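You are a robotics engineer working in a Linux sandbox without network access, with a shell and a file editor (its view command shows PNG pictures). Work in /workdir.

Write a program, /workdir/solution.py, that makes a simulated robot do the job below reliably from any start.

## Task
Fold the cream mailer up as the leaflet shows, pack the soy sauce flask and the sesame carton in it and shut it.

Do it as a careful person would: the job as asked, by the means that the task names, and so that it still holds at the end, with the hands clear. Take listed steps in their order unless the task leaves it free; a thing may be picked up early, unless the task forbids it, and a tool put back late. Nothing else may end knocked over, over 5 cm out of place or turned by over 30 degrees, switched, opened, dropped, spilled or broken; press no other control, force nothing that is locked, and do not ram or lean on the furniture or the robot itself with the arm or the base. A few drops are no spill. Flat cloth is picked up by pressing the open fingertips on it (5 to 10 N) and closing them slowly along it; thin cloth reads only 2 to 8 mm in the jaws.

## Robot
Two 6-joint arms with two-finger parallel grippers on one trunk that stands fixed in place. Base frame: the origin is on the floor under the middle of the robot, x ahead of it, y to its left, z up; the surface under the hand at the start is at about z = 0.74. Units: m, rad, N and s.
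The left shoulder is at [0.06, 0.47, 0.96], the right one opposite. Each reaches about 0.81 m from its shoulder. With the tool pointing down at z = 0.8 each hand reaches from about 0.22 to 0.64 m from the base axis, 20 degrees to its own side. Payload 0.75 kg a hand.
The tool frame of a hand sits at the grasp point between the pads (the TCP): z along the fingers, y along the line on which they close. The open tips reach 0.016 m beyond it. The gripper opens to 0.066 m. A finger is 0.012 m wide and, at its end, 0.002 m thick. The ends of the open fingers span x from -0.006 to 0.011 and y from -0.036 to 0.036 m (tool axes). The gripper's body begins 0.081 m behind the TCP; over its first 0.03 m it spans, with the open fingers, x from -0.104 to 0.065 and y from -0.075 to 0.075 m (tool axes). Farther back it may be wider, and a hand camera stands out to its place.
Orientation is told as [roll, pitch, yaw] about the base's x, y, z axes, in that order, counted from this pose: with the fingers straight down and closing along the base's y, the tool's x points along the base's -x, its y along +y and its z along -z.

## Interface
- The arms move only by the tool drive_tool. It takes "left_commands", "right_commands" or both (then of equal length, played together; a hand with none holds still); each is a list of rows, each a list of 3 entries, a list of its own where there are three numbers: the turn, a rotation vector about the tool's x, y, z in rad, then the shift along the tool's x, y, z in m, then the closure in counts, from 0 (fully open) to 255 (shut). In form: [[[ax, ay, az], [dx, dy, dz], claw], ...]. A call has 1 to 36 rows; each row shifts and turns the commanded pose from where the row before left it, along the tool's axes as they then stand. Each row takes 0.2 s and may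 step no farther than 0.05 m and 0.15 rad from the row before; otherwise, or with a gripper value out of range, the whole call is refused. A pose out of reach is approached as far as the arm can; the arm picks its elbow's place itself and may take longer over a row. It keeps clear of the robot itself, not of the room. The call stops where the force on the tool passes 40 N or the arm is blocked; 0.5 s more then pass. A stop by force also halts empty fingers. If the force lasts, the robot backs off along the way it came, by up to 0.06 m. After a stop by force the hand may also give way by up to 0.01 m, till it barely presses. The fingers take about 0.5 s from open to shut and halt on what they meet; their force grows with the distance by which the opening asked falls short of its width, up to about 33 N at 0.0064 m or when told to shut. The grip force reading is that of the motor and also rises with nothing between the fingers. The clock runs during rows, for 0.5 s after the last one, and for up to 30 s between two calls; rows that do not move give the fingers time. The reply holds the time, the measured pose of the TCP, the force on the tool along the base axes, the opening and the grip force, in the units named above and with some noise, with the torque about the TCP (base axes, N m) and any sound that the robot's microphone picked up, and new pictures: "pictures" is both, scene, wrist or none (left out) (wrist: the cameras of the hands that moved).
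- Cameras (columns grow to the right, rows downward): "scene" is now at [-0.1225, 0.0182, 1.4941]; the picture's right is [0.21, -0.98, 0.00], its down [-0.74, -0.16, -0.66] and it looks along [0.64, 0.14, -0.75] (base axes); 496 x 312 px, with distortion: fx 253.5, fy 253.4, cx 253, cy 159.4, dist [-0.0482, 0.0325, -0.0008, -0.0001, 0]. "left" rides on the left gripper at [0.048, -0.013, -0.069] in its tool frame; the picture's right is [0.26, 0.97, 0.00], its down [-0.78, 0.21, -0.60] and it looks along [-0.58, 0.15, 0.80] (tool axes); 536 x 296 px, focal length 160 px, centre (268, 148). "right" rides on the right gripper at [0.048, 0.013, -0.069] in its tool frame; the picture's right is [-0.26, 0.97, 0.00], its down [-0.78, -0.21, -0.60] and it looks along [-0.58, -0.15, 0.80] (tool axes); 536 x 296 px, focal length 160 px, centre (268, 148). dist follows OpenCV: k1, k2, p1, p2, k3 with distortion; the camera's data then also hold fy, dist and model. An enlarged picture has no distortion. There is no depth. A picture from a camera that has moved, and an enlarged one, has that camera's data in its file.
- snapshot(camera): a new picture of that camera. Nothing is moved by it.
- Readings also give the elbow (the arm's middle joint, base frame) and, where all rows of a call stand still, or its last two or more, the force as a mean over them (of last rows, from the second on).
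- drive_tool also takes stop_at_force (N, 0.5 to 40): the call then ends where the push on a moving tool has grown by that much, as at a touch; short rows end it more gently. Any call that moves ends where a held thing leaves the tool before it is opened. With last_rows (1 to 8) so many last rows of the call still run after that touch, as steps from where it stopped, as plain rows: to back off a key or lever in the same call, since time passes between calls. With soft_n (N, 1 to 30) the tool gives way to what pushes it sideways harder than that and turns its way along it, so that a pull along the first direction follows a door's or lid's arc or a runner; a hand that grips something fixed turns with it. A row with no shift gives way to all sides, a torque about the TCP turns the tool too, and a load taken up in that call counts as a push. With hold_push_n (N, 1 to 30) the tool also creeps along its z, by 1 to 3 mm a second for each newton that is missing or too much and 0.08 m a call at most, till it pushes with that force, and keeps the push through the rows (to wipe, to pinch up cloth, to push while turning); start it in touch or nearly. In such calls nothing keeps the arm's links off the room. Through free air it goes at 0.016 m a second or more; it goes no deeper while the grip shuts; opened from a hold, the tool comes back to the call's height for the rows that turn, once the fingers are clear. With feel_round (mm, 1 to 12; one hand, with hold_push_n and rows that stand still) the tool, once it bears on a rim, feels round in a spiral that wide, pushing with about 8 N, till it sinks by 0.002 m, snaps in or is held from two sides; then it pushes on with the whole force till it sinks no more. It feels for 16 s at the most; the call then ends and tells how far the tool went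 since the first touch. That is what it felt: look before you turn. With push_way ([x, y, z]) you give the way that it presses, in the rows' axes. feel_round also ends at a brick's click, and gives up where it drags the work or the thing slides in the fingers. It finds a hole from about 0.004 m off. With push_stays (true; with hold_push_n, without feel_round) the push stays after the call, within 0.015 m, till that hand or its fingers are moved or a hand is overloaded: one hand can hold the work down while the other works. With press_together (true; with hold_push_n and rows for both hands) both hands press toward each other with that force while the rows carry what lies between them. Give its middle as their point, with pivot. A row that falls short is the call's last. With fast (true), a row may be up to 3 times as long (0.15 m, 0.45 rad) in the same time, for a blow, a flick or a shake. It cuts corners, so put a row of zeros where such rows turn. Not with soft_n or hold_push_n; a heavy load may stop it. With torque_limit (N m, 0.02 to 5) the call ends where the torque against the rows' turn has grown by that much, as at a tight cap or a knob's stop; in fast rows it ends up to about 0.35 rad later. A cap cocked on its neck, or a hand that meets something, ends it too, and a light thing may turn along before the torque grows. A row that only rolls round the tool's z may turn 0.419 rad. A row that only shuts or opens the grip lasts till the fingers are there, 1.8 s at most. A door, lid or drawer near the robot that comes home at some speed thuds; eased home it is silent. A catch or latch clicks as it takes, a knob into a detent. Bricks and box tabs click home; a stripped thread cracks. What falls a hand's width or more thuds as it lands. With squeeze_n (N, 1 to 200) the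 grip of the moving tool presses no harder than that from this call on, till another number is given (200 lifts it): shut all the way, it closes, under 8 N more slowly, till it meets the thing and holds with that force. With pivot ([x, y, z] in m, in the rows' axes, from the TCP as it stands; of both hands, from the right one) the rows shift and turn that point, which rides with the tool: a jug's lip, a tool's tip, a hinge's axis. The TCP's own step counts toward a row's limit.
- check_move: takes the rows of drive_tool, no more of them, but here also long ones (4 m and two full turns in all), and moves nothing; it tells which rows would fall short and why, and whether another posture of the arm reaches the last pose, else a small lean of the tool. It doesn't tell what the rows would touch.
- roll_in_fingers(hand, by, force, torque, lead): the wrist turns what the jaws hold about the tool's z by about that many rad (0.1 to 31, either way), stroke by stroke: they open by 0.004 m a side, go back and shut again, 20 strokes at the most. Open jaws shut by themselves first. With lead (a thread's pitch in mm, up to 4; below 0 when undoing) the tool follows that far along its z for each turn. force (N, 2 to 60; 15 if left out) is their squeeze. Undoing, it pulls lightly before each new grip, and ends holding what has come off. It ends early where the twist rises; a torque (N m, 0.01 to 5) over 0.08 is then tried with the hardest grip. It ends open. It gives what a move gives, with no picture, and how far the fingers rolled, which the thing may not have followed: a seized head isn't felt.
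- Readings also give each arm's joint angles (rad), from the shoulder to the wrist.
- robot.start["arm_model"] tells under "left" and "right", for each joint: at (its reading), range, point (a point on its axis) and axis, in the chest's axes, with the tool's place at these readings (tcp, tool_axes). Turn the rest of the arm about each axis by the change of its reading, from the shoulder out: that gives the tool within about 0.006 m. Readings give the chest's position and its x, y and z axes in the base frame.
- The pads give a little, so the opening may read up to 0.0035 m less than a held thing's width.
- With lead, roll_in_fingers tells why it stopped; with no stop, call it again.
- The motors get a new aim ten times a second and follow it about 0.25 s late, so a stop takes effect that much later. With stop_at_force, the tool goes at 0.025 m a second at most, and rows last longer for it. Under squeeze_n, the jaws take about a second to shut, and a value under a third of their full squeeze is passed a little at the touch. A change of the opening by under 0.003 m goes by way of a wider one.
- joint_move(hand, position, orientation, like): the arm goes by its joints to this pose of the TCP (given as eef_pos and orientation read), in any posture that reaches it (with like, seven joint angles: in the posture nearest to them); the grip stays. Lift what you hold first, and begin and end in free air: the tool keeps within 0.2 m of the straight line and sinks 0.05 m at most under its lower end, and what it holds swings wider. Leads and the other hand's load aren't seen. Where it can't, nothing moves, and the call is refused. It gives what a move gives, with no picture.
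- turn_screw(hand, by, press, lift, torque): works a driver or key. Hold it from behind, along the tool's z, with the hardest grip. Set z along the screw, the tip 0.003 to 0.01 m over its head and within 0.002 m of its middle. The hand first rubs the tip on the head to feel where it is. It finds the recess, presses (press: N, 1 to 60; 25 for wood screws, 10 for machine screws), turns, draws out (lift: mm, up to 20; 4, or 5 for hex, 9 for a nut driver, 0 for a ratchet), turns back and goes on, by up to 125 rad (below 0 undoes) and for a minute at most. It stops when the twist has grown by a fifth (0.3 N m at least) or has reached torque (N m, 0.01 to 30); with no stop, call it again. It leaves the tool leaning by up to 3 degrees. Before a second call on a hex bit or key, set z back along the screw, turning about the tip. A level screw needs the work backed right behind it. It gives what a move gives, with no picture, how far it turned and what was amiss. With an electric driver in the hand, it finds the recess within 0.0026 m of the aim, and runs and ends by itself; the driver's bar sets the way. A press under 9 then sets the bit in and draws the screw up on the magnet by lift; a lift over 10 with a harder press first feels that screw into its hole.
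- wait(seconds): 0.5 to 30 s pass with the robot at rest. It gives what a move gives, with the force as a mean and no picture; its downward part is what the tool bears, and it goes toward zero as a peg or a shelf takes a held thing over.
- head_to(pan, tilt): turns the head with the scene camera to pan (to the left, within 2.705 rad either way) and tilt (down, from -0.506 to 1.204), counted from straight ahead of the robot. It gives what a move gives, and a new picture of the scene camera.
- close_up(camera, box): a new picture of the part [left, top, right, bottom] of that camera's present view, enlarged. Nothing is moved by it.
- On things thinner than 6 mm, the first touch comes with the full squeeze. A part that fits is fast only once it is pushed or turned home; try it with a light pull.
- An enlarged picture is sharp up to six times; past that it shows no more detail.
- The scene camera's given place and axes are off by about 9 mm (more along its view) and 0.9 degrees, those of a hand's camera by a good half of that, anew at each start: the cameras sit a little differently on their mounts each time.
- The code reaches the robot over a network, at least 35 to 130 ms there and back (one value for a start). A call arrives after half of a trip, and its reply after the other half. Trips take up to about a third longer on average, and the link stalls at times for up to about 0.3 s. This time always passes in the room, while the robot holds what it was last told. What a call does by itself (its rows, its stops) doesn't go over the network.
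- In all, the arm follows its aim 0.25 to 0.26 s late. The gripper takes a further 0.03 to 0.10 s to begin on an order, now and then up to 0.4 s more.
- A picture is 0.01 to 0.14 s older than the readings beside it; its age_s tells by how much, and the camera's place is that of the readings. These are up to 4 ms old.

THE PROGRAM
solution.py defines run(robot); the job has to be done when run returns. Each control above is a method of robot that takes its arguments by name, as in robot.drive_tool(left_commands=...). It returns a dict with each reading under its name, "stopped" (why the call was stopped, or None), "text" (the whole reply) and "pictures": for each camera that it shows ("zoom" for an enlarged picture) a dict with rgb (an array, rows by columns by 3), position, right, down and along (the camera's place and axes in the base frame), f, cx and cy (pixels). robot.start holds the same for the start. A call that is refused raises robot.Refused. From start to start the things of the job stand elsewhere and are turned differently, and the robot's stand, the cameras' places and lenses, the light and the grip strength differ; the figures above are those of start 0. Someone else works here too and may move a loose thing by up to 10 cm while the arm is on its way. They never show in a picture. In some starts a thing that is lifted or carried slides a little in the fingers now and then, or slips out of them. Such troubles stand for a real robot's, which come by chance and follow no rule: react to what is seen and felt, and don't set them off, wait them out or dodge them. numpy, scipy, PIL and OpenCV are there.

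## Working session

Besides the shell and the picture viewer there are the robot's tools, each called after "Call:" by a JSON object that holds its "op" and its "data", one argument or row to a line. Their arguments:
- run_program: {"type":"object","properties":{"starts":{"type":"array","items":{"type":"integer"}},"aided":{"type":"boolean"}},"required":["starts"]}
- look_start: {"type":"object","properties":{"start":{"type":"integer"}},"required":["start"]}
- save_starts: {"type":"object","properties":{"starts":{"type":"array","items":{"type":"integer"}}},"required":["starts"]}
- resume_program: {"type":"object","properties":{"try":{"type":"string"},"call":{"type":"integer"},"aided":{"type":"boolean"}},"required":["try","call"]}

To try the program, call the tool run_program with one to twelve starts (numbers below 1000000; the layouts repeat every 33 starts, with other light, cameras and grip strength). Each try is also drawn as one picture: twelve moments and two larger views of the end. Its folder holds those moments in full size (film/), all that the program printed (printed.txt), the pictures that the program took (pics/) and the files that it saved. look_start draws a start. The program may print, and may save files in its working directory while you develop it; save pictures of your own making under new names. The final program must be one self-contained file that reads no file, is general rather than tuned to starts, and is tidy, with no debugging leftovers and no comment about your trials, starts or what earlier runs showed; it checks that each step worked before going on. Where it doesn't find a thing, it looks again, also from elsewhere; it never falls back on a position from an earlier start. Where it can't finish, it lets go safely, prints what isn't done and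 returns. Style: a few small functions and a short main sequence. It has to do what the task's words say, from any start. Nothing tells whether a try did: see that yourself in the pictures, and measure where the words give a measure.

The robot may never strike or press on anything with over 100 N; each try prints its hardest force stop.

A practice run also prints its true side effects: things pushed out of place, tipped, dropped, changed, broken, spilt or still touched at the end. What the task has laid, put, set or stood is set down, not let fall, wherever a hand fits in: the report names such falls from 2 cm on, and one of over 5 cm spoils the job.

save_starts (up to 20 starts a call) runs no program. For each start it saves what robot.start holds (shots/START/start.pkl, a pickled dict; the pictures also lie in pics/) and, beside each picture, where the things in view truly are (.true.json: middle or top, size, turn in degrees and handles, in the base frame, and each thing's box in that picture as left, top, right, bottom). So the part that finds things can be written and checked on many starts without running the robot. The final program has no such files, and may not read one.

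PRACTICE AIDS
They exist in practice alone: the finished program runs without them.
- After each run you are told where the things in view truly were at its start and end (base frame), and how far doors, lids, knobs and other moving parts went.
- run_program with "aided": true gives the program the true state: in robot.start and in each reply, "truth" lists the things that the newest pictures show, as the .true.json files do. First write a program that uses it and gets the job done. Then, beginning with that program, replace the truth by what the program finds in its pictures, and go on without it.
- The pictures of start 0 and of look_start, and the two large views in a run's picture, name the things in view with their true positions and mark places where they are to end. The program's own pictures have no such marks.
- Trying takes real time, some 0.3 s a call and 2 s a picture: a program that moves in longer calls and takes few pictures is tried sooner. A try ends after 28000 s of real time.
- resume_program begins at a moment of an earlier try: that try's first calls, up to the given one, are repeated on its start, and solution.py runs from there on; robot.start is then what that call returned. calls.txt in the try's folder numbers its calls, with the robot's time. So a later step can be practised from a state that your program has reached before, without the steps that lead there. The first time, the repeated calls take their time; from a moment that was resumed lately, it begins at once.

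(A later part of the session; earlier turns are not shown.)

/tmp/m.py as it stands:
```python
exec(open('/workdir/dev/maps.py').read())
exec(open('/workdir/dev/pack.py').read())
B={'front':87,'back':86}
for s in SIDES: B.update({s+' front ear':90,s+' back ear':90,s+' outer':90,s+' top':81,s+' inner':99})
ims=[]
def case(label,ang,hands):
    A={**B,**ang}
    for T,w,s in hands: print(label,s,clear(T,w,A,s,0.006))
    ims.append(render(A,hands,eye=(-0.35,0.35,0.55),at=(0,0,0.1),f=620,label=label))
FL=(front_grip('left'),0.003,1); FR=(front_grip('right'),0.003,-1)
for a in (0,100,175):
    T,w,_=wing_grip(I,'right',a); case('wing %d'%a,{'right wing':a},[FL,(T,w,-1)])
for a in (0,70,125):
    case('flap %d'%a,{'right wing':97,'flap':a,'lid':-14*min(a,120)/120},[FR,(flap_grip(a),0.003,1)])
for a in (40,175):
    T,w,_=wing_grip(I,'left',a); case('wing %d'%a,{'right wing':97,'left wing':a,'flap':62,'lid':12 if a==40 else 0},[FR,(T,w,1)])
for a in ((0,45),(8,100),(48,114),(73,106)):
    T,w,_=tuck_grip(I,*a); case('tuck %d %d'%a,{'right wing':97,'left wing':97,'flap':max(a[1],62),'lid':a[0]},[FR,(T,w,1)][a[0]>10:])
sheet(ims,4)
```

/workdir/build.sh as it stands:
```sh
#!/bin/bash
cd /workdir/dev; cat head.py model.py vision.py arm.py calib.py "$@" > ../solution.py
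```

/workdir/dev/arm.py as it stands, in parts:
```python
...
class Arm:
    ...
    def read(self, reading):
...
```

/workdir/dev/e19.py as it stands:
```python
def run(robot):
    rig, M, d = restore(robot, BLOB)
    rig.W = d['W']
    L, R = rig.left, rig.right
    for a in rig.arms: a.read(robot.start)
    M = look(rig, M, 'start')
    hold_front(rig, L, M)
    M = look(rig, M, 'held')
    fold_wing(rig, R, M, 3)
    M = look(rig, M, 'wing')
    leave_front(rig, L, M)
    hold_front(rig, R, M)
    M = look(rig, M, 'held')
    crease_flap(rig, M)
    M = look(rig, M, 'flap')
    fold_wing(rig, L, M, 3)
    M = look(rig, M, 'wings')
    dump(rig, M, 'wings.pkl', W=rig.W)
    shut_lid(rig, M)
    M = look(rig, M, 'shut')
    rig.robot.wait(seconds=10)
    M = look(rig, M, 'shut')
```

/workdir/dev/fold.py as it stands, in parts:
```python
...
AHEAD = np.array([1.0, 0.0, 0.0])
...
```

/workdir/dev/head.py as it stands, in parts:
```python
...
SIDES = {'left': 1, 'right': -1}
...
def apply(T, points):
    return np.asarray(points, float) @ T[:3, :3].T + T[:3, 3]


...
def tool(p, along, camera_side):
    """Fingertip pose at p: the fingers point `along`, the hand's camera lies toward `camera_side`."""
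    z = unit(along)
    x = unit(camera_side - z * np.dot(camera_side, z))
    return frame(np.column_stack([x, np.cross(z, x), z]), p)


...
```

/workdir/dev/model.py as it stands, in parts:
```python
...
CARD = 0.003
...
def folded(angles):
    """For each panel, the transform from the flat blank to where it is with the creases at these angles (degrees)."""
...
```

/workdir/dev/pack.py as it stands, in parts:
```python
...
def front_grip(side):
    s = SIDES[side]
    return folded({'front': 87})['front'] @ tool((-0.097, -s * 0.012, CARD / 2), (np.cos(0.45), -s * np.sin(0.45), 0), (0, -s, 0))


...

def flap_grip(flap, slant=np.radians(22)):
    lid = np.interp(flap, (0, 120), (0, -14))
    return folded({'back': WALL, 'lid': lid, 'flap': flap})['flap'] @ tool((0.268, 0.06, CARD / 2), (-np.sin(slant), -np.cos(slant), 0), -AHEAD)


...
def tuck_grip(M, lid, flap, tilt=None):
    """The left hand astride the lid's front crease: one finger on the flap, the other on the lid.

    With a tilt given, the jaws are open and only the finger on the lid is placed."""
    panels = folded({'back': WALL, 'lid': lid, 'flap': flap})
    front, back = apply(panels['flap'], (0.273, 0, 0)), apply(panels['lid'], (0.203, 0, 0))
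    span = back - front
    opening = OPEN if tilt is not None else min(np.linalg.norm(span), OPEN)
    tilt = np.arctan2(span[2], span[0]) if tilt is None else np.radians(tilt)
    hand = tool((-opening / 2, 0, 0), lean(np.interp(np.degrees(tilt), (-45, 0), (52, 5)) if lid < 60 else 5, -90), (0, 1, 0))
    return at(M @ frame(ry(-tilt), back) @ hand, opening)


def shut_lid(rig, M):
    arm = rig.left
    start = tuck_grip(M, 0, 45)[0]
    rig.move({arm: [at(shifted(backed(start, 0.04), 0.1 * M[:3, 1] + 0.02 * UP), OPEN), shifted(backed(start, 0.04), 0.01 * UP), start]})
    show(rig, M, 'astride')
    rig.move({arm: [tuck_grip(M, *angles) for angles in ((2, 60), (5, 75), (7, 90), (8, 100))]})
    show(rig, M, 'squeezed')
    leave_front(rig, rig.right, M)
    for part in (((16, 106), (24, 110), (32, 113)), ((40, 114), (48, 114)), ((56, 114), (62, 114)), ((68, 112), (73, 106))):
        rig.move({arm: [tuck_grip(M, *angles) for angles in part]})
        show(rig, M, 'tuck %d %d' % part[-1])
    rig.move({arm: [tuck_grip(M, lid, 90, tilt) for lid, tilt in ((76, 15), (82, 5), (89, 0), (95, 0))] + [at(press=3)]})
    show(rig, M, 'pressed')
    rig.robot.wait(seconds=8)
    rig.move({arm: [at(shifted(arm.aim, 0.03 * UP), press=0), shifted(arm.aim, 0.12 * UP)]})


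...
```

View /tmp/a.png

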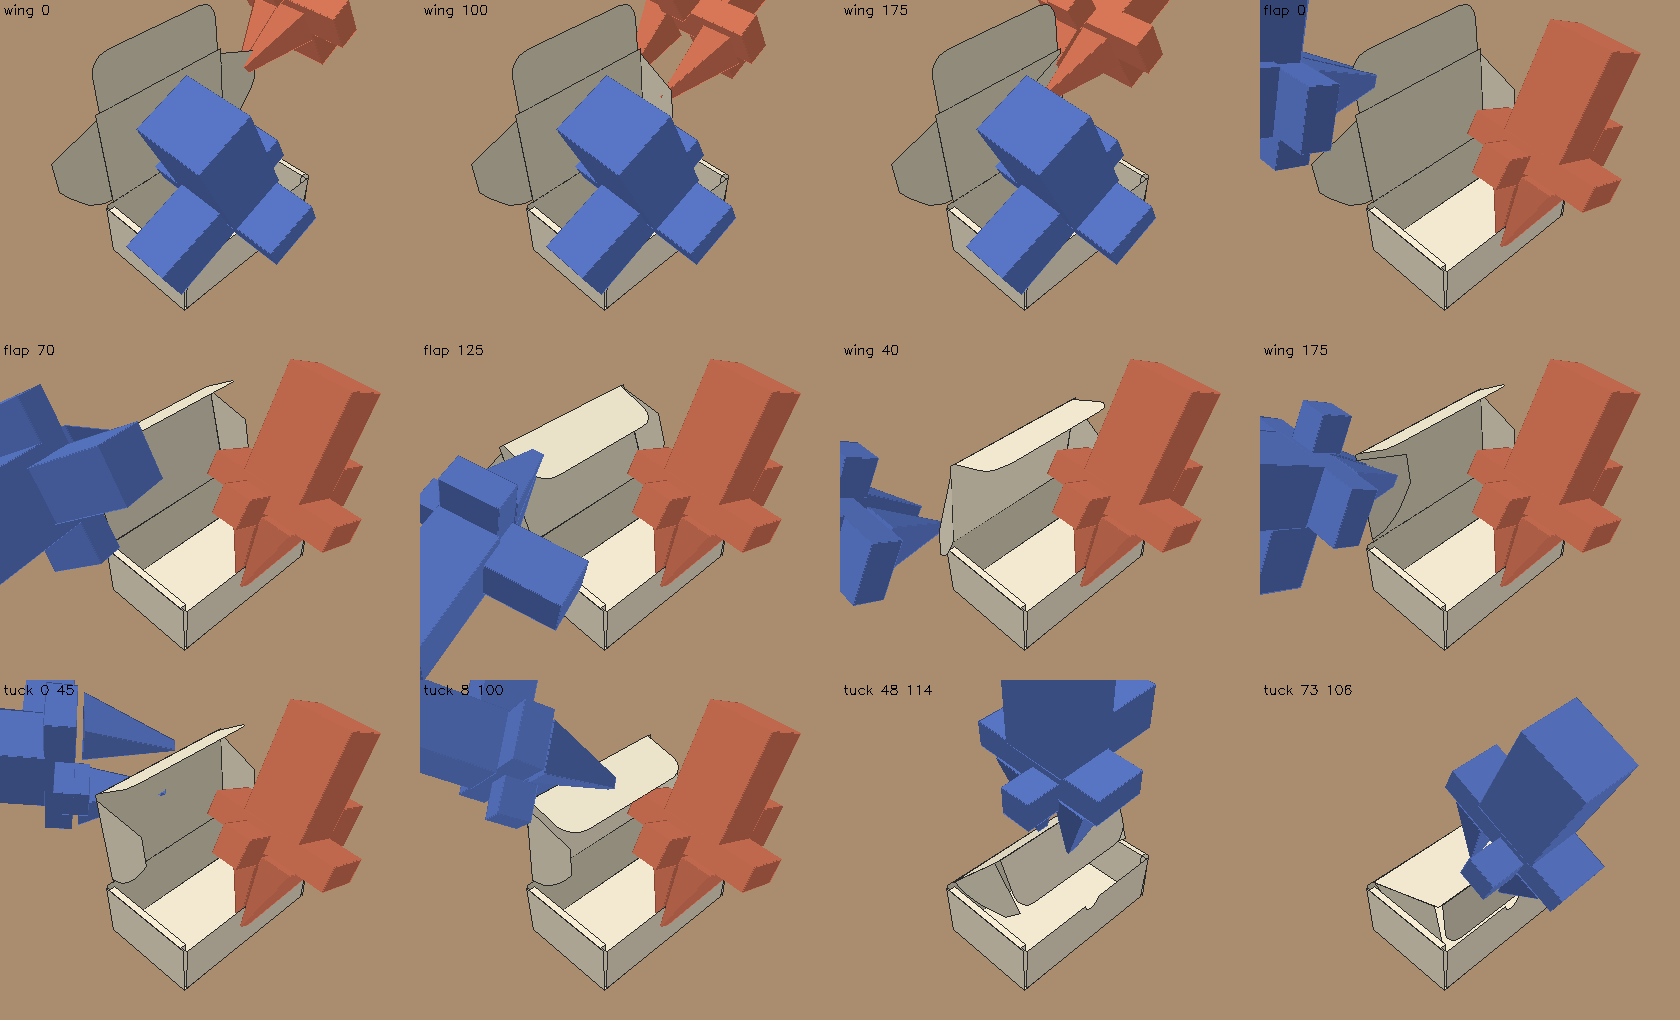

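```bash
cd /workdir && python3 - <<'E'
s=open('/workdir/dev/pack.py').read()
s=s.replace("""    s = SIDES[side]
    return folded({'front': 87})['front'] @ tool((-0.097, -s * 0.012, CARD / 2), (np.cos(0.45), -s * np.sin(0.45), 0), (0, -s, 0))""",
"""    s, slant = SIDES[side], 0.45 * (side == 'right')
    return folded({'front': 87})['front'] @ tool((-0.097, 0.012, CARD / 2), (np.cos(slant), np.sin(slant), 0), (0, 1, 0))""")
s=s.replace("def flap_grip(flap, slant=np.radians(22)):","def flap_grip(flap):").replace("(-np.sin(slant), -np.cos(slant), 0), -AHEAD)","(0, -1, 0), AHEAD)")
s=s.replace("(0.273, 0, 0)), apply(panels['lid'], (0.203, 0, 0))","(0.273, 0.015, 0)), apply(panels['lid'], (0.203, 0.015, 0))").replace("(52, 5))","(46, 5))")
s=s.replace("((2, 60), (5, 75), (7, 90), (8, 100))","((1, 60), (2, 75), (3, 90), (3, 100))").replace("((16, 106), (24, 110)","((10, 104), (17, 107), (24, 110)")
open('/workdir/dev/pack.py','w').write(s)
E
./build.sh fold.py pack.py dbg.py state_049_196.py e19.py && python3 dev/dry.py; sed -i 's/(8,100)/(3,100)/' /tmp/m.py; python3 /tmp/m.py | grep -v "f./front': 0}$"
```

```text
  0s start [-20 -28 148   8  46 -38] [ 48  30  90  32  41 109]
  6s holding [-59  27 107   3  44  14] [ 48  30  90  32  41 109]
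0.003
  6s held [-59  27 107   3  44  14] [ 48  30  90  32  41 109]
  10s wing 40 [-59  27 107   3  44  14] [37 44 77 75 55 76]
  11s wing 100 [-59  27 107   3  44  14] [40 47 69 73 54 82]
  12s wing 145 [-59  27 107   3  44  14] [42 50 64 72 53 85]
  13s wing 175 [-59  27 107   3  44  14] [43 52 59 71 53 88]
  15s squeezed [-59  27 107   3  44  14] [43 52 59 71 53 88]
0.003
  17s wing [-59  27 107   3  44  14] [30 38 82 73 60 73]
  24s holding [-58  -7 134   3  50  16] [ 64  51  62  23  44 133]
0.003
  24s held [-58  -7 134   3  50  16] [ 64  51  62  23  44 133]
  32s flap pinched [ -12   20  134 -115   77  -27] [ 64  51  62  23  44 133]
0.003
  37s flap creased [ -12   29  133 -116   81   96] [ 64  51  62  23  44 133]
0.003
  40s flap [  8  20 142 -97  86  40] [ 64  51  62  23  44 133]
  45s wing 40 [ -8  11 141 -95  52 -33] [ 64  51  62  23  44 133]
  47s wing 100 [-14  12 137 -98  48 -36] [ 64  51  62  23  44 133]
  48s wing 145 [ -18   14  134 -101   46  -37] [ 64  51  62  23  44 133]
  49s wing 175 [ -19   15  132 -101   46  -38] [ 64  51  62  23  44 133]
  50s squeezed [ -19   15  132 -101   46  -38] [ 64  51  62  23  44 133]
0.003
  53s wings [  5   4 144 -81  58 -37] [ 64  51  62  23  44 133]
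  59s astride [-16  38  94 -74  89  56] [ 64  51  62  23  44 133]
  61s squeezed [-20  26 104 -68  70  72] [ 64  51  62  23  44 133]
  66s tuck 32 113 [-40  17 103 -23  55  46] [ 53  19 103  31  40 115]
  67s tuck 48 114 [-52  17 104   2  51  22] [ 53  19 103  31  40 115]
  68s tuck 62 114 [-61  17 111  23  43  -1] [ 53  19 103  31  40 115]
  69s tuck 73 106 [-66  19 114  37  42 -17] [ 53  19 103  31  40 115]
  71s pressed [-55  21 109  -3  43  23] [ 53  19 103  31  40 115]
  81s shut [-55  10 100  -3  64  22] [ 53  19 103  31  40 115]
  91s shut [-55  10 100  -3  64  22] [ 53  19 103  31  40 115]
time 90.99999999999999
wing 0 -1 {'f+/right wing': 1, 'f-/right wing': -6}
wing 100 -1 {'f-/right wing': -1}
wing 175 -1 {'f+/lid': -3, 'f+/right wing': -3, 'f-/lid': 3, 'f-/right wing': 0}
flap 0 1 {'f+/flap': 0, 'f-/flap': 0}
flap 70 1 {'f+/flap': 0, 'f-/flap': 0}
flap 125 1 {'f+/lid': 2, 'f+/flap': 0, 'f+/left wing': -12, 'f-/flap': 0}
wing 40 1 {'f+/left wing': 1}
wing 175 1 {'f+/lid': 3, 'f+/left wing': 0, 'f-/lid': -3, 'f-/left wing': -3}
tuck 0 45 1 {'f+/lid': -2, 'f-/flap': 4}
tuck 3 100 -1 {'f+/front': 0, 'f-/front': 0, 'rail/flap': 3}
tuck 3 100 1 {'f+/lid': -2, 'f-/flap': -1}
tuck 48 114 1 {'f+/lid': 1, 'f-/flap': 1}
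tuck 73 106 1 {'f+/lid': 1, 'f-/flap': 1}
```

```bash
cd /workdir && sed -i 's/tool((0.268, 0.06, CARD/tool((0.273, 0.06, CARD/' dev/pack.py && ./build.sh fold.py pack.py dbg.py state_049_196.py e19.py
```

```text
(no output)
```

Call:
{"op": "resume_program", "data": {
  "try": "049_start1",
  "call": 196,
  "aided": true
}}

```text
start 1: the program crashed; ended at 361 s after 4 calls; force stops 0; side effects: none; picture: runs/050_start1/film.png
truly, at the start (base frame, m): cream mailer middle [0.362, 0.128, 0.741], turned -91.0 degrees; soy sauce flask middle [0.405, -0.341, 0.759], turned 124.0 degrees; cream mailer inside top [0.366, 0.128, 0.743], turned -91.0 degrees; sesame carton middle [0.357, -0.268, 0.758], turned 117.0 degrees; cream mailer front wall middle [0.269, 0.129, 0.741], turned to 0.0 degrees (shut 90.0, open 0.0); cream mailer right outer wall middle [0.36, -0.004, 0.741], turned to -0.0 degrees (shut 90.0, open 0.0); cream mailer back wall middle [0.454, 0.127, 0.741], turned to -0.0 degrees (shut 90.0, open 0.0); cream mailer right front ear middle [0.269, 0.008, 0.741], turned to -0.0 degrees (shut 90.0, open 0.0); cream mailer right wall top middle [0.36, -0.041, 0.741], turned to 0.0 degrees (shut 90.0, open 0.0); cream mailer right back ear middle [0.452, 0.006, 0.741], turned to 0.0 degrees (shut 90.0, open 0.0); cream mailer left outer wall middle [0.363, 0.26, 0.741], turned to -0.0 degrees (shut 90.0, open 0.0); cream mailer left front ear middle [0.272, 0.25, 0.741], turned to -0.0 degrees (shut 90.0, open 0.0); yellow board middle [0.384, -0.304, 0.744], turned 121.0 degrees; cream mailer left back ear middle [0.454, 0.249, 0.741], turned to 0.0 degrees (shut 90.0, open 0.0); cream mailer right inner wall middle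 [0.36, -0.077, 0.741], turned to 0.0 degrees (shut 90.0, open 0.0); cream mailer left wall top middle [0.363, 0.297, 0.741], turned to 0.0 degrees (shut 90.0, open 0.0)
truly, at the end (base frame, m): cream mailer middle [0.293, 0.206, 0.8], turned 6.0 degrees; soy sauce flask middle [0.342, 0.129, 0.751], turned 12.0 degrees; cream mailer inside top [0.293, 0.208, 0.797], turned 6.0 degrees; sesame carton middle [0.345, 0.129, 0.772], turned 14.0 degrees; cream mailer front wall middle [0.29, 0.236, 0.863], turned to 86.9 degrees (shut 90.0, open 0.0); cream mailer back wall middle [0.29, 0.242, 0.741], turned to 87.3 degrees (shut 90.0, open 0.0); cream mailer left inner wall middle [0.199, 0.232, 0.802], turned to 97.4 degrees (shut 90.0, open 0.0); cream mailer left outer wall middle [0.192, 0.23, 0.802], turned to 89.6 degrees (shut 90.0, open 0.0); cream mailer left front ear middle [0.195, 0.228, 0.836], turned to 89.5 degrees (shut 90.0, open 0.0); cream mailer right back ear middle [0.387, 0.251, 0.768], turned to 84.5 degrees (shut 90.0, open 0.0); cream mailer right outer wall middle [0.41, 0.244, 0.802], turned to 50.4 degrees (shut 90.0, open 0.0); cream mailer left wall top middle [0.192, 0.264, 0.804], turned to 81.9 degrees (shut 90.0, open 0.0); cream mailer right inner wall middle [0.397, 0.294, 0.804], turned to 42.1 degrees (shut 90.0, open 0.0); cream mailer lid middle [0.281, 0.333, 0.742], turned to 0.2 degrees (shut 90.0, open 0.0); cream mailer left lid wing middle [0.169, 0.322, 0.742], turned to 1.3 degrees (shut 90.0, open 0.0); cream mailer right lid wing middle [0.392, 0.344, 0.742], turned to 1.2 degrees (shut 90.0, open 0.0)
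truly, parts that move: cream mailer front wall turns from 90 (shut) to 0 (open) degrees: 0 at the start, 0 to 87 on the way, 86.9 at the end; cream mailer right outer wall turns from 90 (shut) to 0 (open) degrees: -0 at the start, -0.6 to 90.3 on the way, 50.4 at the end; cream mailer back wall turns from 90 (shut) to 0 (open) degrees: -0 at the start, -0 to 87.3 on the way, 87.3 at the end; cream mailer right front ear turns from 90 (shut) to 0 (open) degrees: -0 at the start, -6.9 to 147.6 on the way, 86.7 at the end; cream mailer right wall top turns from 90 (shut) to 0 (open) degrees: 0 at the start, 0 to 98.9 on the way, 53.6 at the end; cream mailer right back ear turns from 90 (shut) to 0 (open) degrees: 0 at the start, -10.5 to 144 on the way, 84.5 at the end; cream mailer left outer wall turns from 90 (shut) to 0 (open) degrees: -0 at the start, -0 to 90.1 on the way, 89.6 at the end; cream mailer left front ear turns from 90 (shut) to 0 (open) degrees: -0 at the start, -0 to 89.7 on the way, 89.5 at the end
0 start |  @295,188,800 96/86 front=87 Rinner=42 Ltop=82 Rfe=87 Lfe=90 Linner=98 Rtop=54 Louter=90 | L [ 13 294 162] R [ -16 -147  102]
1 holding |  @293,206,800 96/87 front=87 back=87 Linner=97 Louter=90 Lbe=90 Lfe=90 Rfe=87 Rbe=84 Router=50 Ltop=82 Rinner=42 Rtop=54 | L [-54  11  43] R [-247   13  103]
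0.0
2 held |  @293,206,800 96/87 front=87 back=87 Linner=97 Louter=90 Lbe=90 Lfe=90 Rfe=87 Rbe=84 Router=50 Ltop=82 Rinner=42 Rtop=54 | L [-54  11  43] R [-247   13  103]
Traceback (most recent call last):
  File "solution.py", line 1013, in run
    fold_wing(rig, R, M, 3)
    ~~~~~~~~~^^^^^^^^^^^^^^
  File "solution.py", line 875, in fold_wing
    rig.move({arm: [beside(-35, 0.07, 0.03), beside(-35, 0, 0)]})
    ~~~~~~~~^^^^^^^^^^^^^^^^^^^^^^^^^^^^^^^^^^^^^^^^^^^^^^^^^^^^^
  File "solution.py", line 451, in move
    lines[arm] = arm.line(*point) if isinstance(point, tuple) else arm.line(point)
                 ~~~~~~~~^^^^^^^^
  File "solution.py", line 369, in line
    last = self.posture(B)
  File "solution.py", line 353, in posture
    raise Failed(f'the {self.name} arm cannot reach {T[:3, 3].round(3)}')
<run_path>.Failed: the right arm cannot reach [0.473 0.316 0.902]
```

```bash
cd /workdir; cut -c1-250 runs/050_start1/printed.txt
```

```text
0 start |  @295,188,800 96/86 front=87 Rinner=42 Ltop=82 Rfe=87 Lfe=90 Linner=98 Rtop=54 Louter=90 | L [ 13 294 162] R [ -16 -147  102]
1 holding |  @293,206,800 96/87 front=87 back=87 Linner=97 Louter=90 Lbe=90 Lfe=90 Rfe=87 Rbe=84 Router=50 Ltop=82 Rinner=42 Rtop=54 | L [-54  11  43] R [-247   13  103]
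0.0
2 held |  @293,206,800 96/87 front=87 back=87 Linner=97 Louter=90 Lbe=90 Lfe=90 Rfe=87 Rbe=84 Router=50 Ltop=82 Rinner=42 Rtop=54 | L [-54  11  43] R [-247   13  103]
Traceback (most recent call last):
  File "solution.py", line 1013, in run
    fold_wing(rig, R, M, 3)
    ~~~~~~~~~^^^^^^^^^^^^^^
  File "solution.py", line 875, in fold_wing
    rig.move({arm: [beside(-35, 0.07, 0.03), beside(-35, 0, 0)]})
    ~~~~~~~~^^^^^^^^^^^^^^^^^^^^^^^^^^^^^^^^^^^^^^^^^^^^^^^^^^^^^
  File "solution.py", line 451, in move
    lines[arm] = arm.line(*point) if isinstance(point, tuple) else arm.line(point)
                 ~~~~~~~~^^^^^^^^
  File "solution.py", line 369, in line
    last = self.posture(B)
  File "solution.py", line 353, in posture
    raise Failed(f'the {self.name} arm cannot reach {T[:3, 3].round(3)}')
<run_path>.Failed: the right arm cannot reach [0.473 0.316 0.902]
```

```bash
cd /workdir && ls && cat build.sh && wc -l dev/*.py
```

```text
build.sh
dev
mont.py
pics
runs
shots
solution.py
start0
v.py
#!/bin/bash
cd /workdir/dev; cat head.py model.py vision.py arm.py calib.py "$@" > ../solution.py
    48 dev/an2.py
   211 dev/arm.py
    37 dev/base.py
     3 dev/blob.py
   103 dev/calib.py
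    73 dev/dbg.py
    44 dev/dry.py
    37 dev/e1.py
    21 dev/e10.py
    29 dev/e11.py
    28 dev/e12.py
    23 dev/e13.py
    21 dev/e14.py
    39 dev/e15.py
    11 dev/e16.py
    10 dev/e17.py
    25 dev/e18.py
    22 dev/e19.py
    15 dev/e2.py
    19 dev/e3.py
     3 dev/e4.py
    20 dev/e5.py
    21 dev/e6.py
    40 dev/e7.py
    19 dev/e8.py
    28 dev/e9.py
    41 dev/fit0.py
   244 dev/fold.py
    62 dev/geo.py
    90 dev/head.py
     3 dev/lib.py
    25 dev/maps.py
    73 dev/model.py
   119 dev/pack.py
     1 dev/state.py
     1 dev/state0.py
     1 dev/state_034_100.py
     1 dev/state_040_122.py
     1 dev/state_043_121.py
     1 dev/state_044.py
     1 dev/state_049_196.py
     5 dev/tools.py
    90 dev/vision.py
    23 dev/w1.py
  1732 total
```

```bash
cd /workdir && cat dev/head.py dev/model.py dev/arm.py
```

```text
import re

import cv2
import numpy as np
from scipy.optimize import least_squares
from scipy.spatial.transform import Rotation

TABLE = 0.74
UP = np.array([0.0, 0.0, 1.0])
DOWN = np.diag([-1.0, 1.0, -1.0])
SIDES = {'left': 1, 'right': -1}


class Failed(Exception):
    """A step did not work and cannot be mended."""


class Stopped(Failed):
    """An arm met more resistance than it may."""


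# ---------------------------------------------------------------- geometry

def unit(v):
    v = np.asarray(v, float)
    return v / np.linalg.norm(v)


def turn(rotvec):
    return cv2.Rodrigues(np.asarray(rotvec, float))[0]


def rotvec(R):
    return Rotation.from_matrix(R).as_rotvec()


def rx(a):
    c, s = np.cos(a), np.sin(a)
    return np.array([[1, 0, 0], [0, c, -s], [0, s, c]])


def ry(a):
    c, s = np.cos(a), np.sin(a)
    return np.array([[c, 0, s], [0, 1, 0], [-s, 0, c]])


def rz(a):
    c, s = np.cos(a), np.sin(a)
    return np.array([[c, -s, 0], [s, c, 0], [0, 0, 1]])


def frame(R=np.eye(3), p=(0, 0, 0)):
    T = np.eye(4)
    T[:3, :3], T[:3, 3] = R, p
    return T


def apply(T, points):
    return np.asarray(points, float) @ T[:3, :3].T + T[:3, 3]


def planar(x, y, heading):
    return frame(rz(heading), (x, y, TABLE))


def tool(p, along, camera_side):
    """Fingertip pose at p: the fingers point `along`, the hand's camera lies toward `camera_side`."""
    z = unit(along)
    x = unit(camera_side - z * np.dot(camera_side, z))
    return frame(np.column_stack([x, np.cross(z, x), z]), p)


def shifted(T, by):
    return frame(T[:3, :3], T[:3, 3] + by)


def between(A, B, t):
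    R = A[:3, :3] @ turn(t * rotvec(A[:3, :3].T @ B[:3, :3]))
    return frame(R, A[:3, 3] + t * (B[:3, 3] - A[:3, 3]))


def gap(A, B):
    return np.linalg.norm(A[:3, 3] - B[:3, 3]), np.linalg.norm(rotvec(A[:3, :3].T @ B[:3, :3]))


def lean(degrees, toward):
    """A direction that leans this far from straight down, toward the given bearing (degrees)."""
    a, b = np.radians(degrees), np.radians(toward)
    return np.array([np.sin(a) * np.cos(b), np.sin(a) * np.sin(b), -np.cos(a)])


# ---------------------------------------------------------------- the mailer
# Its frame: origin on the table under the floor's middle, x toward the lid, y to the left, z up.

def mirrored(outline):
    return [(x, -y) for x, y in reversed(outline)]


def whole(half):
    return half + mirrored(half)


def make_panels():
    """name: (parent, a point on the crease, the crease's axis, outline in the flat blank)"""
    ear = [(0.0622, 0.095), (0.0622, 0.145), (0.0664, 0.1494), (0.1074, 0.1494), (0.1216, 0.1246), (0.1234, 0.095)]
    panels = {
        'floor': (None, (0, 0), (1, 0), whole([(-0.059, 0.0982), (0.059, 0.0982)])),
        'front': ('floor', (-0.059, 0), (0, 1),
                  whole([(-0.1146, 0.002), (-0.118, 0.008), (-0.1254, 0.011), (-0.1254, 0.095), (-0.059, 0.095)])),
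        'back': ('floor', (0.059, 0), (0, -1), whole([(0.059, 0.095), (0.1259, 0.095)])),
        'lid': ('back', (0.1259, 0), (0, -1), whole([(0.1259, 0.087), (0.2406, 0.087)])),
        'flap': ('lid', (0.2406, 0), (0, -1), whole([(0.2406, 0.0822), (0.2806, 0.0822), (0.2886, 0.0802), (0.295, 0.076),
                                                     (0.2994, 0.0698), (0.3016, 0.0602)])),
    }
    for side, s in SIDES.items():
        for name, parent, y, outline in (
            ('front ear', 'front', 0.095, [(-x, y) for x, y in reversed(ear)]),
            ('back ear', 'back', 0.095, ear),
            ('outer', 'floor', 0.0982, [(-0.0595, 0.0982), (-0.0603, 0.1653), (0.0603, 0.1653), (0.0595, 0.0982)]),
            ('top', side + ' outer', 0.1653, [(-0.0559, 0.1653), (-0.0558, 0.1722), (0.0558, 0.1722), (0.0559, 0.1653)]),
            ('inner', side + ' top', 0.1722, [(-0.0558, 0.1722), (-0.0532, 0.2362), (0.0532, 0.2362), (0.0558, 0.1722)]),
            ('wing', 'lid', 0.087, [(0.1292, 0.087), (0.1306, 0.0966), (0.134, 0.105), (0.141, 0.1154), (0.151, 0.1256),
                                    (0.1674, 0.138), (0.1776, 0.1446), (0.214, 0.1446), (0.2346, 0.087)]),
        ):
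            panels[f'{side} {name}'] = parent, (0, s * y), (s, 0), outline if s > 0 else mirrored(outline)
    return panels


def within(outline, point):
    return cv2.pointPolygonTest(np.float32(outline) * 1000, tuple(1000.0 * np.asarray(point)), False) >= 0


def make_rim(step=0.006):
    """Points on the blank's free edges and slots: (panel, point, outward normal)."""
    slots = [[(x + dx, y + dy) for dx, dy in ((-0.0125, -0.0026), (0.0125, -0.0026), (0.0125, 0.0026), (-0.0125, 0.0026))]
             for x in (-0.031, 0.031) for y in (-0.0916, 0.0916)]
    rim = []
    for name, loop in [(name, panel[3]) for name, panel in PANELS.items()] + [('slot', slot) for slot in slots]:
        loop = np.array(loop)
        for a, b in zip(loop, np.roll(loop, -1, 0)):
            length = np.linalg.norm(b - a)
            normal = np.array([a[1] - b[1], b[0] - a[0]]) / length
            count = int(length / step + 0.3)
            for t in (np.arange(count) + 0.5) / max(count, 1):
                p = a + t * (b - a)
                if name == 'slot' or not any(within(panel[3], p + 0.004 * normal) for panel in PANELS.values()):
                    rim.append(('floor' if name == 'slot' else name, p, normal))
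    return rim


CARD = 0.003
PANELS = make_panels()
RIM = make_rim()


def folded(angles):
    """For each panel, the transform from the flat blank to where it is with the creases at these angles (degrees)."""
    frames = {None: np.eye(4)}
    for name, (parent, point, axis, _) in PANELS.items():
        R, p = turn(np.radians(angles.get(name, 0)) * np.array([*axis, 0])), np.array([*point, CARD / 2])
        frames[name] = frames[parent] @ frame(R, p - R @ p)
    return frames


# ---------------------------------------------------------------- arms

TIP = 0.016
WRIST_TO_TIP = 0.1997 + TIP
UPPER, UPPER_BEND, FOREARM = np.hypot(0.3, 0.05955), np.arctan2(0.05955, 0.3), 0.3
FLANGE = np.array([[0, 0, 1], [0, 1, 0], [-1, 0, 0.0]])
LOW = np.array([-3.0, -1.78, 0.06, -3.0, -1.80, -3.0])
HIGH = np.array([3.0, 1.19, 3.07, 3.0, 2.16, 3.0])
FRICTION = np.radians([0.1, 0.8, 0.5, 0.25, 0.2, 0.3])
SAG = np.radians([0.0, 0.15, 0.11, 0.7, 0.7, 0.0])
OPEN, SHUT = 0.066, 0.0


def forward(shoulder, q):
    """Fingertip pose, elbow and wrist for the joint angles q."""
    R1 = rz(q[0]) @ ry(q[1])
    R2 = R1 @ ry(q[2] - np.pi / 2)
    elbow = shoulder + R1 @ (0.05955, 0, 0.3)
    wrist = elbow + R2[:, 0] * FOREARM
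    R = R2 @ rx(q[3]) @ ry(q[4]) @ rx(q[5]) @ FLANGE
    return frame(R, wrist + R[:, 2] * WRIST_TO_TIP), elbow, wrist


def inverse(shoulder, T):
    """The postures that give the fingertip pose T, joint limits aside."""
    d = T[:3, 3] - T[:3, 2] * WRIST_TO_TIP - shoulder
    span = np.linalg.norm(d)
    if span > UPPER + FOREARM - 0.004:
        return []
    q0 = np.arctan2(d[1], d[0])
    lift = np.arctan2(d[2], np.hypot(d[0], d[1])) + np.arccos((UPPER ** 2 + span ** 2 - FOREARM ** 2) / (2 * UPPER * span))
    bend = np.pi - np.arccos((UPPER ** 2 + FOREARM ** 2 - span ** 2) / (2 * UPPER * FOREARM))
    q1 = np.pi / 2 - lift - UPPER_BEND
    q2 = bend - lift + np.pi / 2 - q1
    M = (rz(q0) @ ry(q1 + q2 - np.pi / 2)).T @ T[:3, :3] @ FLANGE.T
    pitch = np.arccos(np.clip(M[0, 0], -1, 1))
    return [np.array([q0, q1, q2, np.arctan2(s * M[1, 0], -s * M[2, 0]), s * pitch, np.arctan2(s * M[0, 1], s * M[0, 2])])
            for s in (1, -1)]


def gravity(q, press=0.0):
    """The torque on each joint from the arm's weight, and from pressing down with the fingertips."""
    T, elbow, wrist = forward(np.zeros(3), q)
    across, along = rz(q[0])[:, 1], unit(wrist - elbow)
    load = -press / 9.81
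    hand = 0.81 * (T[:3, :3] @ (-0.018, 0, 0.095)) + load * (T[:3, 3] - wrist)
    fore = 0.73 * 0.185 * along + (0.81 + load) * (wrist - elbow) + hand
    upper = (0.79 * 0.65 + 1.54 + load) * elbow + fore
    pitch_axis = turn(along * q[3]) @ across
    return -9.81 * np.array([0] + [axis @ np.cross(m, UP) for axis, m in
                                   ((across, upper), (across, fore), (along, hand), (pitch_axis, hand))] + [0])


class Arm:
    """One arm with its calibration, its last readings and its standing command."""

    def __init__(self, name, reading):
        self.name, self.side = name, SIDES[name]
        self.shoulder = np.array([0.06, 0.47 * self.side, 0.96])
        self.signs = np.array([-self.side, 1, 1, -self.side, 1, -self.side])
        self.errors = np.zeros(15)      # joint zeros, shoulder shift, camera shift, camera turn
        self.opening, self.press = OPEN, 0.0
        self.read(reading)
        T = forward(self.shoulder, self.q)[0]
        self.mount = np.linalg.inv(T) @ Camera(reading['pictures'][name]).pose
        self.command = self.q.copy()
        self.lead = np.zeros(6)
        self.aim = self.pose

    def read(self, reading):
        self.q = np.delete(reading[self.name + '_joint angles'], 2) * self.signs
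        tcp = frame(Rotation.from_euler('xyz', reading[self.name + '_orientation']).as_matrix() @ DOWN, reading[self.name + '_eef_pos'])
        exact = inverse(self.shoulder, shifted(tcp, tcp[:3, 2] * TIP))
        if exact and abs(self.q[4]) > 0.15:
            self.q = min(exact, key=lambda q: np.abs(q - self.q).max())
        self.width = reading[self.name + '_grip_width']
        self.force = np.array(reading[self.name + '_ft_force'])

    def pose_at(self, q, errors=None):
        errors = self.errors if errors is None else errors
        return forward(self.shoulder + errors[6:9], q + errors[:6])[0]

    def camera_at(self, q, errors=None):
        errors = self.errors if errors is None else errors
        return self.pose_at(q, errors) @ self.mount @ frame(turn(errors[12:]), errors[9:12])

    @property
    def pose(self):
        return self.pose_at(self.q)

    def postures(self, T):
        """The readings, within the joints' limits, at which the fingertips are truly at T."""
        found = [q - self.errors[:6] for q in inverse(self.shoulder + self.errors[6:9], T)]
        return [q for q in found if np.all(q > LOW) and np.all(q < HIGH)]

    def posture(self, T):
        found = [q for q in self.postures(T) if q[4] > 0]
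        if not found:
            raise Failed(f'the {self.name} arm cannot reach {T[:3, 3].round(3)}')
        return found[0]

    def ease(self, T):
        """How far, in rad, the posture for T is from the joints' limits, a straight elbow and a straight wrist."""
        return max([min(*(q - LOW), *(HIGH - q), q[4] - 0.15, q[2] - 0.5) for q in self.postures(T) if q[4] > 0], default=-1)

    def tcp(self, q):
        T = forward(self.shoulder, q)[0]
        return shifted(T, -TIP * T[:3, 2])

    def line(self, pose=None, opening=None, press=None):
        """The way from the present aim to a new one, as a function of 0..1. Wide turns follow the joints."""
        A, v, a = self.aim, self.opening, self.press
        B, w, b = (old if new is None else new for old, new in zip((A, v, a), (pose, opening, press)))
        first = self.posture(A)
        last = self.posture(B)

        def point(t):
            T = between(A, B, t)
            if gap(A, B)[1] > 0.6:
                T[:3, :3] = self.pose_at(first + t * (last - first))[:3, :3]
            return T, v + t * (w - v), a + t * (b - a)
        return point

    def target(self, T, opening, press):
        """The command that takes the fingertips on to T, leading each joint by its friction and its load."""
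        last, q = self.posture(self.aim), self.posture(T)
        if np.abs(q - last).max() > 1.5:
            raise Failed(f'the {self.name} wrist would have to flip')
        free = np.array([1, not press, not press, 1, 1, 1])
        self.lead = np.clip(self.lead + 4 * free * (q - last), -FRICTION, FRICTION)
        self.aim, self.opening, self.press = T, opening, press
        return q + self.lead - SAG * gravity(q, press), opening

    def row(self, command, opening):
        step = np.linalg.inv(self.tcp(self.command)) @ self.tcp(command)
        self.command = command
        return [rotvec(step[:3, :3]).tolist(), step[:3, 3].tolist(), round(255 * (1 - opening / OPEN))]


def at(pose=None, opening=None, press=None):
    """A way point; what is left out stays as it is."""
    return pose, opening, press


class Rig:
    """Both arms and the cameras."""

    def __init__(self, robot):
        self.robot = robot
        self.left, self.right = Arm('left', robot.start), Arm('right', robot.start)
        self.arms = (self.left, self.right)
        self.reply, self.heard = robot.start, ''

    def note(self, reply):
        self.reply = reply
        self.heard += ' '.join(re.findall('heard:.*', reply['text']))
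        for arm in self.arms:
            arm.read(reply)
        return reply

    def jump(self, arm, T, posture=None):
        """Go by the joints, through free air."""
        q = arm.posture(T) if posture is None else posture
        arm.lead = FRICTION * np.sign(q - arm.q)
        arm.command, arm.aim = q + arm.lead - SAG * gravity(q), T
        tcp = arm.tcp(arm.command)
        self.note(self.robot.joint_move(hand=arm.name, position=tcp[:3, 3].tolist(),
                                        orientation=Rotation.from_matrix(tcp[:3, :3] @ DOWN).as_euler('xyz').tolist(),
                                        like=np.insert(arm.command * arm.signs, 2, 0).tolist()))

    def play(self, targets):
        """Send the arms' commands. Any stop makes both arms slack; after a grip that merely ran empty the move goes on."""
        done, count = 0, len(next(iter(targets.values())))
        while done < count:
            rows = {arm.name + '_commands': [arm.row(*t) for t in some[done:done + 36]] for arm, some in targets.items()}
            stopped = self.note(self.robot.drive_tool(**rows))['stopped']
            if not stopped:
                done += 36
                continue
            print('STOP', stopped)
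            for arm in self.arms:
                targets.setdefault(arm, [(arm.command, arm.opening)] * count)
                arm.command = arm.q - SAG * gravity(arm.q)
            if 'left the tool' not in stopped:
                for arm in self.arms:
                    arm.aim, arm.lead, arm.press = arm.pose, np.zeros(6), 0.0
                raise Stopped('a move was stopped: ' + stopped)
            done += int(re.search(r'row (\d+)', stopped)[1]) - 1

    def move(self, paths, step=0.025):
        """Take each arm through its way points, in step with the other."""
        rows = {arm: [] for arm in paths}
        for leg in range(max(len(path) for path in paths.values())):
            lines, count = {}, 1
            for arm, path in paths.items():
                point = path[leg] if leg < len(path) else at()
                lines[arm] = arm.line(*point) if isinstance(point, tuple) else arm.line(point)
                samples = [lines[arm](t) for t in np.linspace(0, 1, 7)]
                for (A, _, a), (B, _, b) in zip(samples, samples[1:]):
                    count = max(count, int(np.ceil(6 * np.max(np.r_[gap(A, B), abs(b - a)] / (step, 0.125, 8.1)))))
            for arm, line in lines.items():
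                rows[arm] += [arm.target(*line(t)) for t in np.arange(1, count + 1) / count]
        self.play(rows)

    def touch(self, arm, T, way=()):
        """Set the fingertips down gently at T. Returns how far from T they came to rest."""
        self.move({arm: [*way] + [shifted(T, height * UP) for height in (0.016, 0.007, 0.003, 0.001)] + [at(T, press=2)]})
        offset = arm.pose[:3, 3] - T[:3, 3]
        arm.aim = shifted(T, offset)
        return offset
```

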